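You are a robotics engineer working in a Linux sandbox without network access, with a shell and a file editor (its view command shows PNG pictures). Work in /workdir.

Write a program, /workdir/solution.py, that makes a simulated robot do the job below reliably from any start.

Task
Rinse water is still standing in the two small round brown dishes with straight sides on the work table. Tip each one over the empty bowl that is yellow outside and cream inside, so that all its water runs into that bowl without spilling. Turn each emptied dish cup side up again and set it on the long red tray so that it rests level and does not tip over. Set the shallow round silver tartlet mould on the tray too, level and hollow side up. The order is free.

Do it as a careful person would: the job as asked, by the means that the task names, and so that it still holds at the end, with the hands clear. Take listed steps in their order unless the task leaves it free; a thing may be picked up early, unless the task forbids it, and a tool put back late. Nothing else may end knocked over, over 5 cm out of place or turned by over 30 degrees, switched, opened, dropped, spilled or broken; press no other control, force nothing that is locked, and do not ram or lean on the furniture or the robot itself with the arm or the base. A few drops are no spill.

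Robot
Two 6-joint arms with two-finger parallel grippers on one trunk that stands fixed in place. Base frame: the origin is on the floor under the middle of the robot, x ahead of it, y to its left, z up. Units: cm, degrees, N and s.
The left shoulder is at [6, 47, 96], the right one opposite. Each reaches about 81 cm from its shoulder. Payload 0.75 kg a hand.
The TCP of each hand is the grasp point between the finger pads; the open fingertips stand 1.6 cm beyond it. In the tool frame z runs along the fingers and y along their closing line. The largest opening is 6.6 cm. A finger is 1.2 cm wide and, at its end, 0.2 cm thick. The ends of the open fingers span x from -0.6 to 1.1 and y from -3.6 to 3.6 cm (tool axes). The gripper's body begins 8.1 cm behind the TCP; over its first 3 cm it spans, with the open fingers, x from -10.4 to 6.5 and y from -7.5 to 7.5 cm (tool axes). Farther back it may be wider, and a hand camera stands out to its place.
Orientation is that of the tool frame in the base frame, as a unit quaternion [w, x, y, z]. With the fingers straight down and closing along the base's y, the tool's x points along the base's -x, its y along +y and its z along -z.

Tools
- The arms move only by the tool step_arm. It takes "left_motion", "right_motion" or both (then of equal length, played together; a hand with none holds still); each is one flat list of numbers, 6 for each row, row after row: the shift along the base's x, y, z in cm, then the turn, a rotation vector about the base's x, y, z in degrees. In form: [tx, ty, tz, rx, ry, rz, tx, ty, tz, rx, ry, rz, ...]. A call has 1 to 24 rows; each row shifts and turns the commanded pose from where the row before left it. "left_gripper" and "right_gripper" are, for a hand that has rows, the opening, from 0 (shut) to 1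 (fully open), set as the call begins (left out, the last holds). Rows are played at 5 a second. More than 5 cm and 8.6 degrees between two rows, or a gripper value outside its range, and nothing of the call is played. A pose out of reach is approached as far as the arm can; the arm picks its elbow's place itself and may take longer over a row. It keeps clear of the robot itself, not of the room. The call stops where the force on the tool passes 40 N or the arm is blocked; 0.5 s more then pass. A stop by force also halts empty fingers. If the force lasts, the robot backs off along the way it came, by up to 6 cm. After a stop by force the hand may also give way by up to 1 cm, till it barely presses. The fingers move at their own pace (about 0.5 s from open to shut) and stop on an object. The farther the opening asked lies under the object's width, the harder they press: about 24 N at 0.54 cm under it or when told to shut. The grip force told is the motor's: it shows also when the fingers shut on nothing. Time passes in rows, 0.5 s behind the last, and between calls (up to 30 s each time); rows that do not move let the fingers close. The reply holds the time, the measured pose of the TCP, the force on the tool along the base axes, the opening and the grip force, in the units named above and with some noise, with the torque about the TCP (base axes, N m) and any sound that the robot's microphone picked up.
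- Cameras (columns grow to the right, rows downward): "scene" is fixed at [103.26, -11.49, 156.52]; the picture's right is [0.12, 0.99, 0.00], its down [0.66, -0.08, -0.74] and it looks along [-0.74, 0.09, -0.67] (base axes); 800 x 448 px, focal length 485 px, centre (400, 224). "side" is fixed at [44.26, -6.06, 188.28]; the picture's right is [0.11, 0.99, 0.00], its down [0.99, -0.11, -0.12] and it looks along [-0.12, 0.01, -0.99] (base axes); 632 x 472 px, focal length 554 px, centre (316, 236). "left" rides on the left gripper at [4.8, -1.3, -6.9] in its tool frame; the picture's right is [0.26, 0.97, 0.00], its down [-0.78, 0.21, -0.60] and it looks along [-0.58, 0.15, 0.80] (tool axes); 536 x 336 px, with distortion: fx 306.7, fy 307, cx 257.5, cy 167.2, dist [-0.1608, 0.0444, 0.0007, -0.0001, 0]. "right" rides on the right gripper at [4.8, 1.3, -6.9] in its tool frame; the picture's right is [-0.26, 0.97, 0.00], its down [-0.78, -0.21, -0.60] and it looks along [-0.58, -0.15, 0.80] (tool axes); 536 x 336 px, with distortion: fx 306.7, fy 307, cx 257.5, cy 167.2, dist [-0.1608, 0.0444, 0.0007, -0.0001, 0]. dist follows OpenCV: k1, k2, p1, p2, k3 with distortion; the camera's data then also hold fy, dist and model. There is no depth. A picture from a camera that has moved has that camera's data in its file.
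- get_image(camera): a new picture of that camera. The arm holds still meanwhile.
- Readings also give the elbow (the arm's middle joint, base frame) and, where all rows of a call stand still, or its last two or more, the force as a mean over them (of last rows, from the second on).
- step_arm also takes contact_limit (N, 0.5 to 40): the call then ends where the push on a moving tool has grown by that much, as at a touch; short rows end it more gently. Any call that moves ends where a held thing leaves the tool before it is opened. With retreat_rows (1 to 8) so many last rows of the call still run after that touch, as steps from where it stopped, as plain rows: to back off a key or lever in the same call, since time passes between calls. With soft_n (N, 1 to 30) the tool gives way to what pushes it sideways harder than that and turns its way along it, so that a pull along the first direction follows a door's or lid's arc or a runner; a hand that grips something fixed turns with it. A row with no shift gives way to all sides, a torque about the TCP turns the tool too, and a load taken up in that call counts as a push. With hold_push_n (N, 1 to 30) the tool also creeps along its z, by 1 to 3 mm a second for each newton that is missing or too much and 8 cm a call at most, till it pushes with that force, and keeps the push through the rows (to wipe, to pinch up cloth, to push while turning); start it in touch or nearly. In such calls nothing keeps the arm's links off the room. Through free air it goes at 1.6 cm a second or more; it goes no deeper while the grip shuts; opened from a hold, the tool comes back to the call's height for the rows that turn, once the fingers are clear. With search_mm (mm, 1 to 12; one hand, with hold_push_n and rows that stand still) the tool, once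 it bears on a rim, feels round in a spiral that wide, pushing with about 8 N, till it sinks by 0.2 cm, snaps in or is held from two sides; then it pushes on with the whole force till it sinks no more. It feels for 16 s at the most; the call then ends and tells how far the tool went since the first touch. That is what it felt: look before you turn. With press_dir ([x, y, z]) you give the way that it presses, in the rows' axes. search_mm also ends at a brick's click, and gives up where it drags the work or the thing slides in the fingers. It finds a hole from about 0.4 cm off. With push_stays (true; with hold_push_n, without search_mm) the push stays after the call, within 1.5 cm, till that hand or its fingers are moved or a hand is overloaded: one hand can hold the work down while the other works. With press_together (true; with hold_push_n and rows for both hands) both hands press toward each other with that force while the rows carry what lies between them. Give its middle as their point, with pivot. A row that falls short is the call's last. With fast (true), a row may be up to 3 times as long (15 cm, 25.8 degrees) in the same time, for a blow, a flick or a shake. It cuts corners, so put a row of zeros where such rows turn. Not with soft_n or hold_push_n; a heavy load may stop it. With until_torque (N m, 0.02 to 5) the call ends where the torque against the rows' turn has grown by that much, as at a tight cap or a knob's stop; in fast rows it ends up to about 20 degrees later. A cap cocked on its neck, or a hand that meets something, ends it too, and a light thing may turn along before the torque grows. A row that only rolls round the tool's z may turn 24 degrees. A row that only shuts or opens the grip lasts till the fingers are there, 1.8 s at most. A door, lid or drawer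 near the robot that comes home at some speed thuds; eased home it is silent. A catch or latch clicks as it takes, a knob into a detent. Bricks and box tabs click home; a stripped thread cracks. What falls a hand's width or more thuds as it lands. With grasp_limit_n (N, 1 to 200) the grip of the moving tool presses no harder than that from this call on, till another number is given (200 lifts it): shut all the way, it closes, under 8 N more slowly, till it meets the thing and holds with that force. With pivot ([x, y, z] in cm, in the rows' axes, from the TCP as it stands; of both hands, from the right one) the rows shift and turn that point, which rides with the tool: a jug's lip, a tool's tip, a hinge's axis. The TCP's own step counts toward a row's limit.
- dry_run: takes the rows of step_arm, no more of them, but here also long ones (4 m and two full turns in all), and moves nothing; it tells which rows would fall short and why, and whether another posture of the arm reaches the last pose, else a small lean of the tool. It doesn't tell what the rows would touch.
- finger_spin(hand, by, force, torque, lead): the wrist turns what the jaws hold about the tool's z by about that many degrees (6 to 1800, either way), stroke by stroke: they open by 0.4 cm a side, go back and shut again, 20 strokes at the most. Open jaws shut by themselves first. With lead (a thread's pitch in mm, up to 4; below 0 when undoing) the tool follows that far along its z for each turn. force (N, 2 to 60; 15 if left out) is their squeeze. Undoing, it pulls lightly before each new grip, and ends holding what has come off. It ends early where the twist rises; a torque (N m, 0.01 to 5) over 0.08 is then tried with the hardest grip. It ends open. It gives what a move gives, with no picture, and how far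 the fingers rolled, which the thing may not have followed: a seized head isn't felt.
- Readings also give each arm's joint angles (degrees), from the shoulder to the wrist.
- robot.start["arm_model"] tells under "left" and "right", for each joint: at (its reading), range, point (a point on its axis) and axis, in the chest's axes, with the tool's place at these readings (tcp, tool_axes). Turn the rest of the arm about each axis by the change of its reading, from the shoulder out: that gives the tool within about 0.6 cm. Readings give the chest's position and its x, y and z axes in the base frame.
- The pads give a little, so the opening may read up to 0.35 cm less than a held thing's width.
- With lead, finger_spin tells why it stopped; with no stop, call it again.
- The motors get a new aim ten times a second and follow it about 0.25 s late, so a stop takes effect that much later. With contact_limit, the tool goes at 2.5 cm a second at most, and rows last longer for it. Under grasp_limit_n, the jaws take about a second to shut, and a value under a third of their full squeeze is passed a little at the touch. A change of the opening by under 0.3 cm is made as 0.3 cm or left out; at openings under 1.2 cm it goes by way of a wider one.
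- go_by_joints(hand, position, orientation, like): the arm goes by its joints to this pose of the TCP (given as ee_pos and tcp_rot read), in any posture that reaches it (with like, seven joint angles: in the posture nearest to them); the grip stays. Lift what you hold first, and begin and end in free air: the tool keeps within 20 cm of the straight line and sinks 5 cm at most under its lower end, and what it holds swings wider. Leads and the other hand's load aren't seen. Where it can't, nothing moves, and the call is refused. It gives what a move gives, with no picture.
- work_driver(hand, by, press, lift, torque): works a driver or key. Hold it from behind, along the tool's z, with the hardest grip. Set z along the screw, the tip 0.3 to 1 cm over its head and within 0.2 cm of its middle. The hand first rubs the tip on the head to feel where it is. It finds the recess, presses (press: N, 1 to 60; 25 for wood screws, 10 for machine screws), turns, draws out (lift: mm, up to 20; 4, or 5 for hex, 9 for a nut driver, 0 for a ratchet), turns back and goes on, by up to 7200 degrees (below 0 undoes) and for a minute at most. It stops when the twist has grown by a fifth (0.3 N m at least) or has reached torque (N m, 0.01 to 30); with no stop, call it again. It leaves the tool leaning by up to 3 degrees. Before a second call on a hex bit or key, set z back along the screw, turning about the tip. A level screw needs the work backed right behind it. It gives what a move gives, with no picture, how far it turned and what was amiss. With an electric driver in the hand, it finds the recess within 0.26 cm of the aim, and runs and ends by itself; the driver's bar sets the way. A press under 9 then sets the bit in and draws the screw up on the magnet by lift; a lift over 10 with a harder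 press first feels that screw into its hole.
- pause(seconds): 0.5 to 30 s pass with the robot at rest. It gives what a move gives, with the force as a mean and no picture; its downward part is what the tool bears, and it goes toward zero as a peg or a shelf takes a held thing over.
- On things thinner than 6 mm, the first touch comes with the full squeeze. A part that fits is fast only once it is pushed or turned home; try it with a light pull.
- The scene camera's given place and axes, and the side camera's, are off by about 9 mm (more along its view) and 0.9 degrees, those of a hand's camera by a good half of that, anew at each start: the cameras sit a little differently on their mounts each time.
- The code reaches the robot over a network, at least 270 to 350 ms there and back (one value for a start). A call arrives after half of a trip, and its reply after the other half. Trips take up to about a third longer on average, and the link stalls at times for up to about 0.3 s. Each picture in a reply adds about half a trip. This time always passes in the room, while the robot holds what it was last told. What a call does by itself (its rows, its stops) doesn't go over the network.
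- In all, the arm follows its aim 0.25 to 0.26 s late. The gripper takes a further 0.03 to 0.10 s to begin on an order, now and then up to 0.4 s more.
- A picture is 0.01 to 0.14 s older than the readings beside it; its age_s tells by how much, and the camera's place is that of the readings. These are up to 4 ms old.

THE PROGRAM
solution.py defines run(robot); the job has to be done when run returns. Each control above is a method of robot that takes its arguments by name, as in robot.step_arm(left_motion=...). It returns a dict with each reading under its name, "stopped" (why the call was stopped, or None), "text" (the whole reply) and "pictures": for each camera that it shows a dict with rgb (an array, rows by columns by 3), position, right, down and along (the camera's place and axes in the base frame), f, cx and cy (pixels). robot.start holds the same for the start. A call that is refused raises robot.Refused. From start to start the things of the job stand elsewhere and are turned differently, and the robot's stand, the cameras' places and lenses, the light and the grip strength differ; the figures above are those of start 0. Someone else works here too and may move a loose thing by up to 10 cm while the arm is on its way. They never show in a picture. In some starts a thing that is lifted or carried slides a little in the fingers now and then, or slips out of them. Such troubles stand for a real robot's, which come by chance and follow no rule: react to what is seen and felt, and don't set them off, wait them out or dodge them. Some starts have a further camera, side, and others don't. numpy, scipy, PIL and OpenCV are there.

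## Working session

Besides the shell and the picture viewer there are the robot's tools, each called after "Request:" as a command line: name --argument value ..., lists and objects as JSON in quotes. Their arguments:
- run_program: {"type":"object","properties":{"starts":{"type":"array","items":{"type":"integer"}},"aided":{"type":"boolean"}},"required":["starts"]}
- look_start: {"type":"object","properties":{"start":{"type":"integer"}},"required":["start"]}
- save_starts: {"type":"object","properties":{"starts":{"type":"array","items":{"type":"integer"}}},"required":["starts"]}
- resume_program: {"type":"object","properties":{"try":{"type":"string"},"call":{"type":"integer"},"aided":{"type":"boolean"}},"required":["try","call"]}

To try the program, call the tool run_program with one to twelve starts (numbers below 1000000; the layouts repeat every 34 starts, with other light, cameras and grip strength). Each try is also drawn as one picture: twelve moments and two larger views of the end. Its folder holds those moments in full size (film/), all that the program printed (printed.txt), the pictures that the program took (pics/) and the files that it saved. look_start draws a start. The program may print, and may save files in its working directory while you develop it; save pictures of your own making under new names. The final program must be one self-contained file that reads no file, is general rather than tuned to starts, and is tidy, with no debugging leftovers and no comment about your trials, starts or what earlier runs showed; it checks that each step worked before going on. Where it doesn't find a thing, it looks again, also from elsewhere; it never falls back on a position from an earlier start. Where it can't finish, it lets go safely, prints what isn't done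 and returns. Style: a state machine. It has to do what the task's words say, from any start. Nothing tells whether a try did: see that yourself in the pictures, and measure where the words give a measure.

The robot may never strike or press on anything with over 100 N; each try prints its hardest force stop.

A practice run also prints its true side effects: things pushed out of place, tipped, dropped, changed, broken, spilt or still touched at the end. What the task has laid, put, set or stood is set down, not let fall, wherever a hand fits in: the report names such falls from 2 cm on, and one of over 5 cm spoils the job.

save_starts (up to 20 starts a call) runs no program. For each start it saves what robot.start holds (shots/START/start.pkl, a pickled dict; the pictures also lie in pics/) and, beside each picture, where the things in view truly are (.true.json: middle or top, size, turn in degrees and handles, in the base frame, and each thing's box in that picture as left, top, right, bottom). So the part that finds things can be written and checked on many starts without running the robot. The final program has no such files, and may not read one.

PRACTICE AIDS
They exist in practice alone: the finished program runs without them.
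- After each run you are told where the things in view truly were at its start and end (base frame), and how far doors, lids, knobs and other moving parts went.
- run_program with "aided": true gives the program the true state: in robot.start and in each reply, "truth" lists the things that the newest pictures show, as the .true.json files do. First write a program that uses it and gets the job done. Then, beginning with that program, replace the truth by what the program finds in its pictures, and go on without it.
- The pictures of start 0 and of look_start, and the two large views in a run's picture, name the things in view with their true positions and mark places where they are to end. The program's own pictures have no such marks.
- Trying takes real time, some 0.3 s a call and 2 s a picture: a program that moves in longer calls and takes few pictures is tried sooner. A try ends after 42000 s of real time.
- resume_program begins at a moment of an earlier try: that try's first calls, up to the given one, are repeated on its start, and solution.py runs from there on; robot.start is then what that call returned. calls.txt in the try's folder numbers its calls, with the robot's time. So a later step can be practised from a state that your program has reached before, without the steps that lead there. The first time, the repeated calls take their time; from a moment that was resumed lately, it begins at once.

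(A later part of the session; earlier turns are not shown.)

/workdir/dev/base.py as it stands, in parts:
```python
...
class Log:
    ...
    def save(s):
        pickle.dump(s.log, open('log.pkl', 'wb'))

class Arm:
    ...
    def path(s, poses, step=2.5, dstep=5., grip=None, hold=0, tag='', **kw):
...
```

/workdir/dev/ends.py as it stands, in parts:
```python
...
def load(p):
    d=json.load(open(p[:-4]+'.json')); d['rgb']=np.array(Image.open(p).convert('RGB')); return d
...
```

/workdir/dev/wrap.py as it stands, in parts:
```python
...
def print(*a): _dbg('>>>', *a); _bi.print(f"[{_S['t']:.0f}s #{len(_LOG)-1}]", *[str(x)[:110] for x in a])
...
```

View /workdir/view/c661.jpg

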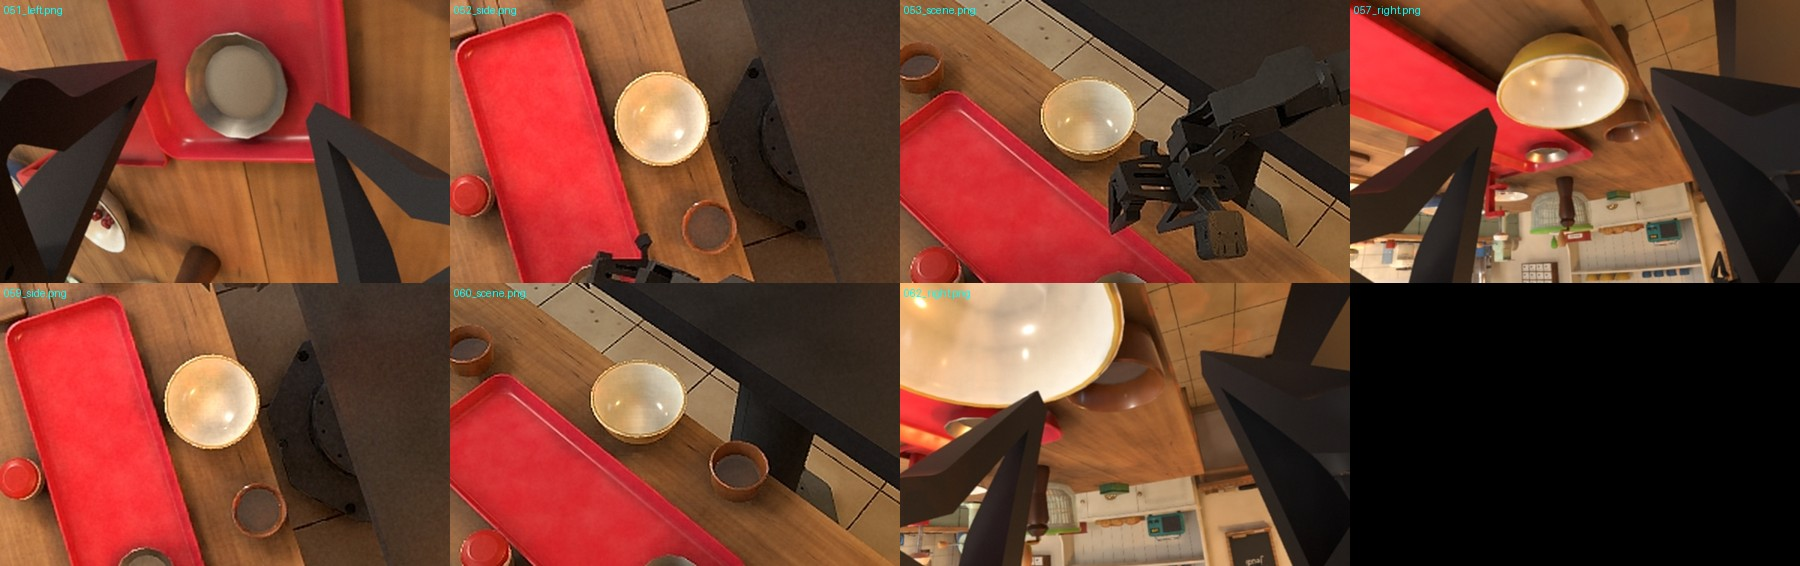

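```bash
cd /workdir; python3 - <<'E'
import glob,json,os,numpy as np
d='runs/032_start661/pics/'
Ct=np.array([[-0.26,0.97,0.0],[-0.78,-0.21,-0.60],[-0.58,-0.15,0.80]]).T
for f in sorted(glob.glob(d+'*_right.json')):
    n=int(os.path.basename(f)[:3])
    if not 55<=n<=75: continue
    j=json.load(open(f)); Cb=np.array([j['right'],j['down'],j['along']]).T
    R=Cb@np.linalg.inv(Ct); tcp=np.array(j['position'])-R@np.array([4.8,1.3,-6.9])
    tips=[tcp+R@np.array([x,y,1.6]) for x in(-.6,1.1) for y in(-3.6,3.6)]
    body=[tcp+R@np.array([x,y,z]) for x in(-10.4,6.5) for y in(-7.5,7.5) for z in(-8.1,-11.1)]
    print(n,'tcp',tcp.round(1),'z axis',R[:,2].round(2),'lowest tip',min(tips,key=lambda p:p[2]).round(1),'lowest body-box corner',min(body,key=lambda p:p[2]).round(1))
E
grep -n "def approach" -A45 solution.py
python3 - <<'E'
import glob,json,os,numpy as np
from PIL import Image, ImageDraw
d='/workdir/runs/032_start661/pics/'
fs=[f for f in sorted(glob.glob(d+'*.png')) if 59<=int(os.path.basename(f)[:3])<=72]
W=Image.new('RGB',(3*600,377*((len(fs)+2)//3)))
for i,f in enumerate(fs):
    j=json.load(open(f[:-4]+'.json')); im=Image.open(f).convert('RGB')
    if not('left' in f or 'right' in f):
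        p=np.array([36,-3,84])-np.array(j['position'])
        z=p@np.array(j['along']);u=j['cx']+j['f']*(p@np.array(j['right']))/z;v=j['cy']+j['f']*(p@np.array(j['down']))/z
        im=im.crop((int(u-150),int(v-104),int(u+150),int(v+84)))
    im=im.resize((600,377),Image.LANCZOS); ImageDraw.Draw(im).text((4,4),os.path.basename(f),fill=(0,255,255)); W.paste(im,(i%3*600,i//3*377))
W.save('/workdir/view/c661b.jpg',quality=90)
E
```

```text
57 tcp [ 28.3 -18.6  96.9] z axis [ 0.22  0.47 -0.85] lowest tip [ 25.  -17.5  94.8] lowest body-box corner [ 17.7 -25.2 100.2]
62 tcp [31.2  3.4 90.6] z axis [ 0.12  0.52 -0.85] lowest tip [27.7  3.9 88.5] lowest body-box corner [22.  -5.  93.8]
65 tcp [27.6 -5.6 96.1] z axis [ 0.12  0.52 -0.85] lowest tip [24.1 -5.1 94.1] lowest body-box corner [ 18.4 -14.   99.3]
1164:    def approach(self):
1165-        """Measure the thing from close by, with the hand turned as it will grasp."""
1166-        thing = self.thing
1167-        before = thing.centre
1168-        yaw = self.planner.pick(self.grip)[1]
1169-        pose, _ = self.measure(thing, (upright(thing.centre, yaw) @ self.grip).r, 16.0)
1170-        self.scene.anchor(thing)
1171-        if flat_distance(thing.centre, before) > 3.0:
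1172-            thing.tries -= 1
1173-            return self.plan
1174-        lean = shortest_turn(UP, pose.axis) if pose.tilt >= LEVEL else np.eye(3)
1175-        self.standing = Pose(pose.p, lean @ turn(yaw * UP))
1176-        return self.line_up
1177-
1178-    def line_up(self):
1179-        """Bring the fingertips just above the wall, and correct their place by the hand camera."""
1180-        arm, shape = self.arm, self.thing.shape
1181-        back = Pose(np.array([0.0, 0.0, -STANDOFFS[shape]]))
1182-        goal = self.standing @ self.grip @ back
1183-        arm.follow([goal.shifted(-3.0 * goal.axis), goal], speed=8.0, gap=max(PICK_GAPS[shape], 3.2), rest=2)
1184-        for _ in range(3):
1185-            pose, match = fit_standing(arm.look(), shape, self.standing, 0.5, 0.5, 1.5)
1186-            if match < shape.least_match or np.linalg.norm(pose.p - self.standing.p) > 2.0:
1187-                break
1188-            self.standing = Pose(pose.p, self.standing.r)
1189-            miss = (self.standing @ self.grip @ back).p - arm.tool.p
1190-            if abs(miss @ goal.r[:, 1]) < 0.7:
1191-                return self.grasp
1192-            arm.nudge(miss)
1193-        self.withdraw()
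1194-        raise Halted(f"the {shape.name} has left its place")
1195-
1196-    def grasp(self):
1197-        """Lower the fingers astride the wall and shut them. Beside the low mould, a finger feels for the table."""
1198-        arm, shape = self.arm, self.thing.shape
1199-        goal = self.standing @ self.grip
1200-        arm.nudge(goal.p + 0.4 * (shape is MOULD) * UP - arm.tool.p)
1201-        miss = goal.p - arm.tool.p
1202-        if miss[2] < -1.0 and arm.force[2] > 12.0:
1203-            raise Halted(f"a finger has met the {shape.name}'s rim")
1204-        if np.linalg.norm(miss * FLAT) > 0.35:
1205-            arm.nudge(miss * FLAT)
1206-        if shape is MOULD:
1207-            arm.set_gap(PICK_GAPS[shape])
1208-            arm.feel_down(goal.p[2] - 0.9)
1209-        arm.pinch()
```

View /workdir/view/c661b.jpg

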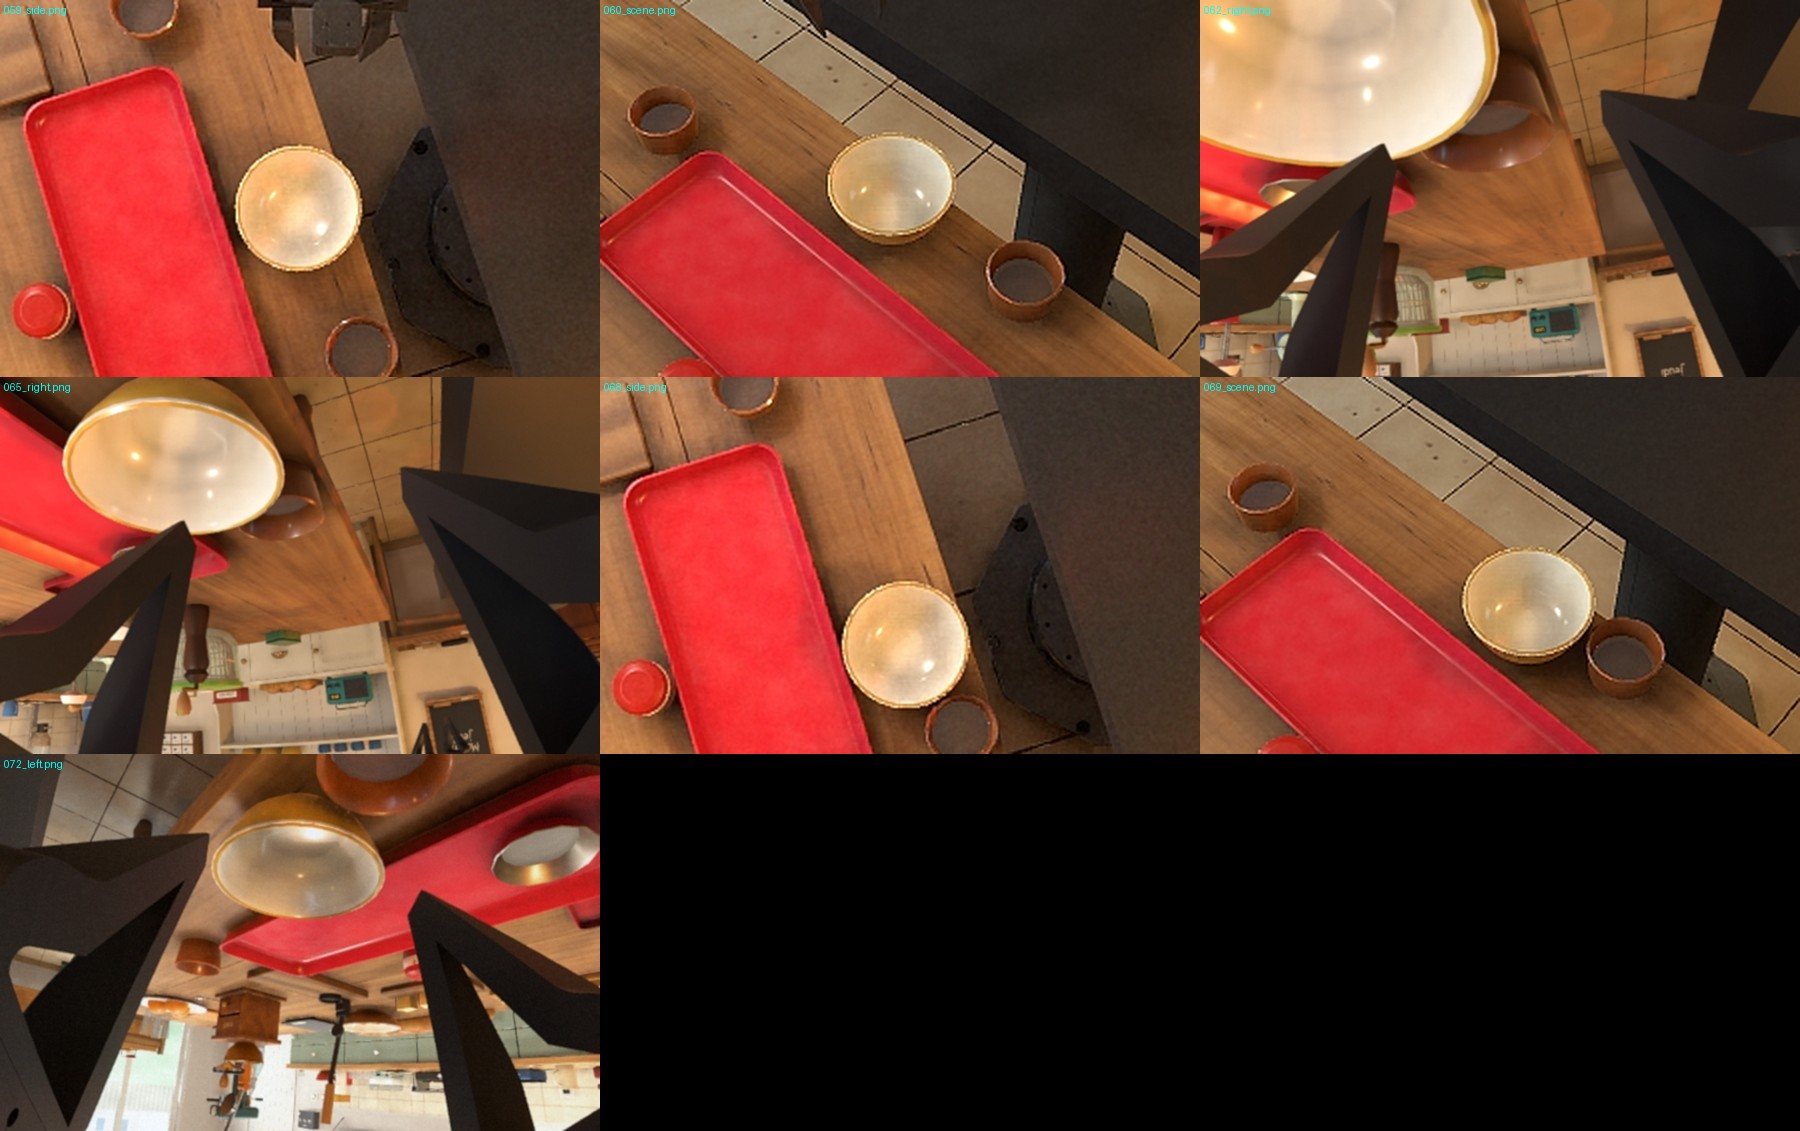

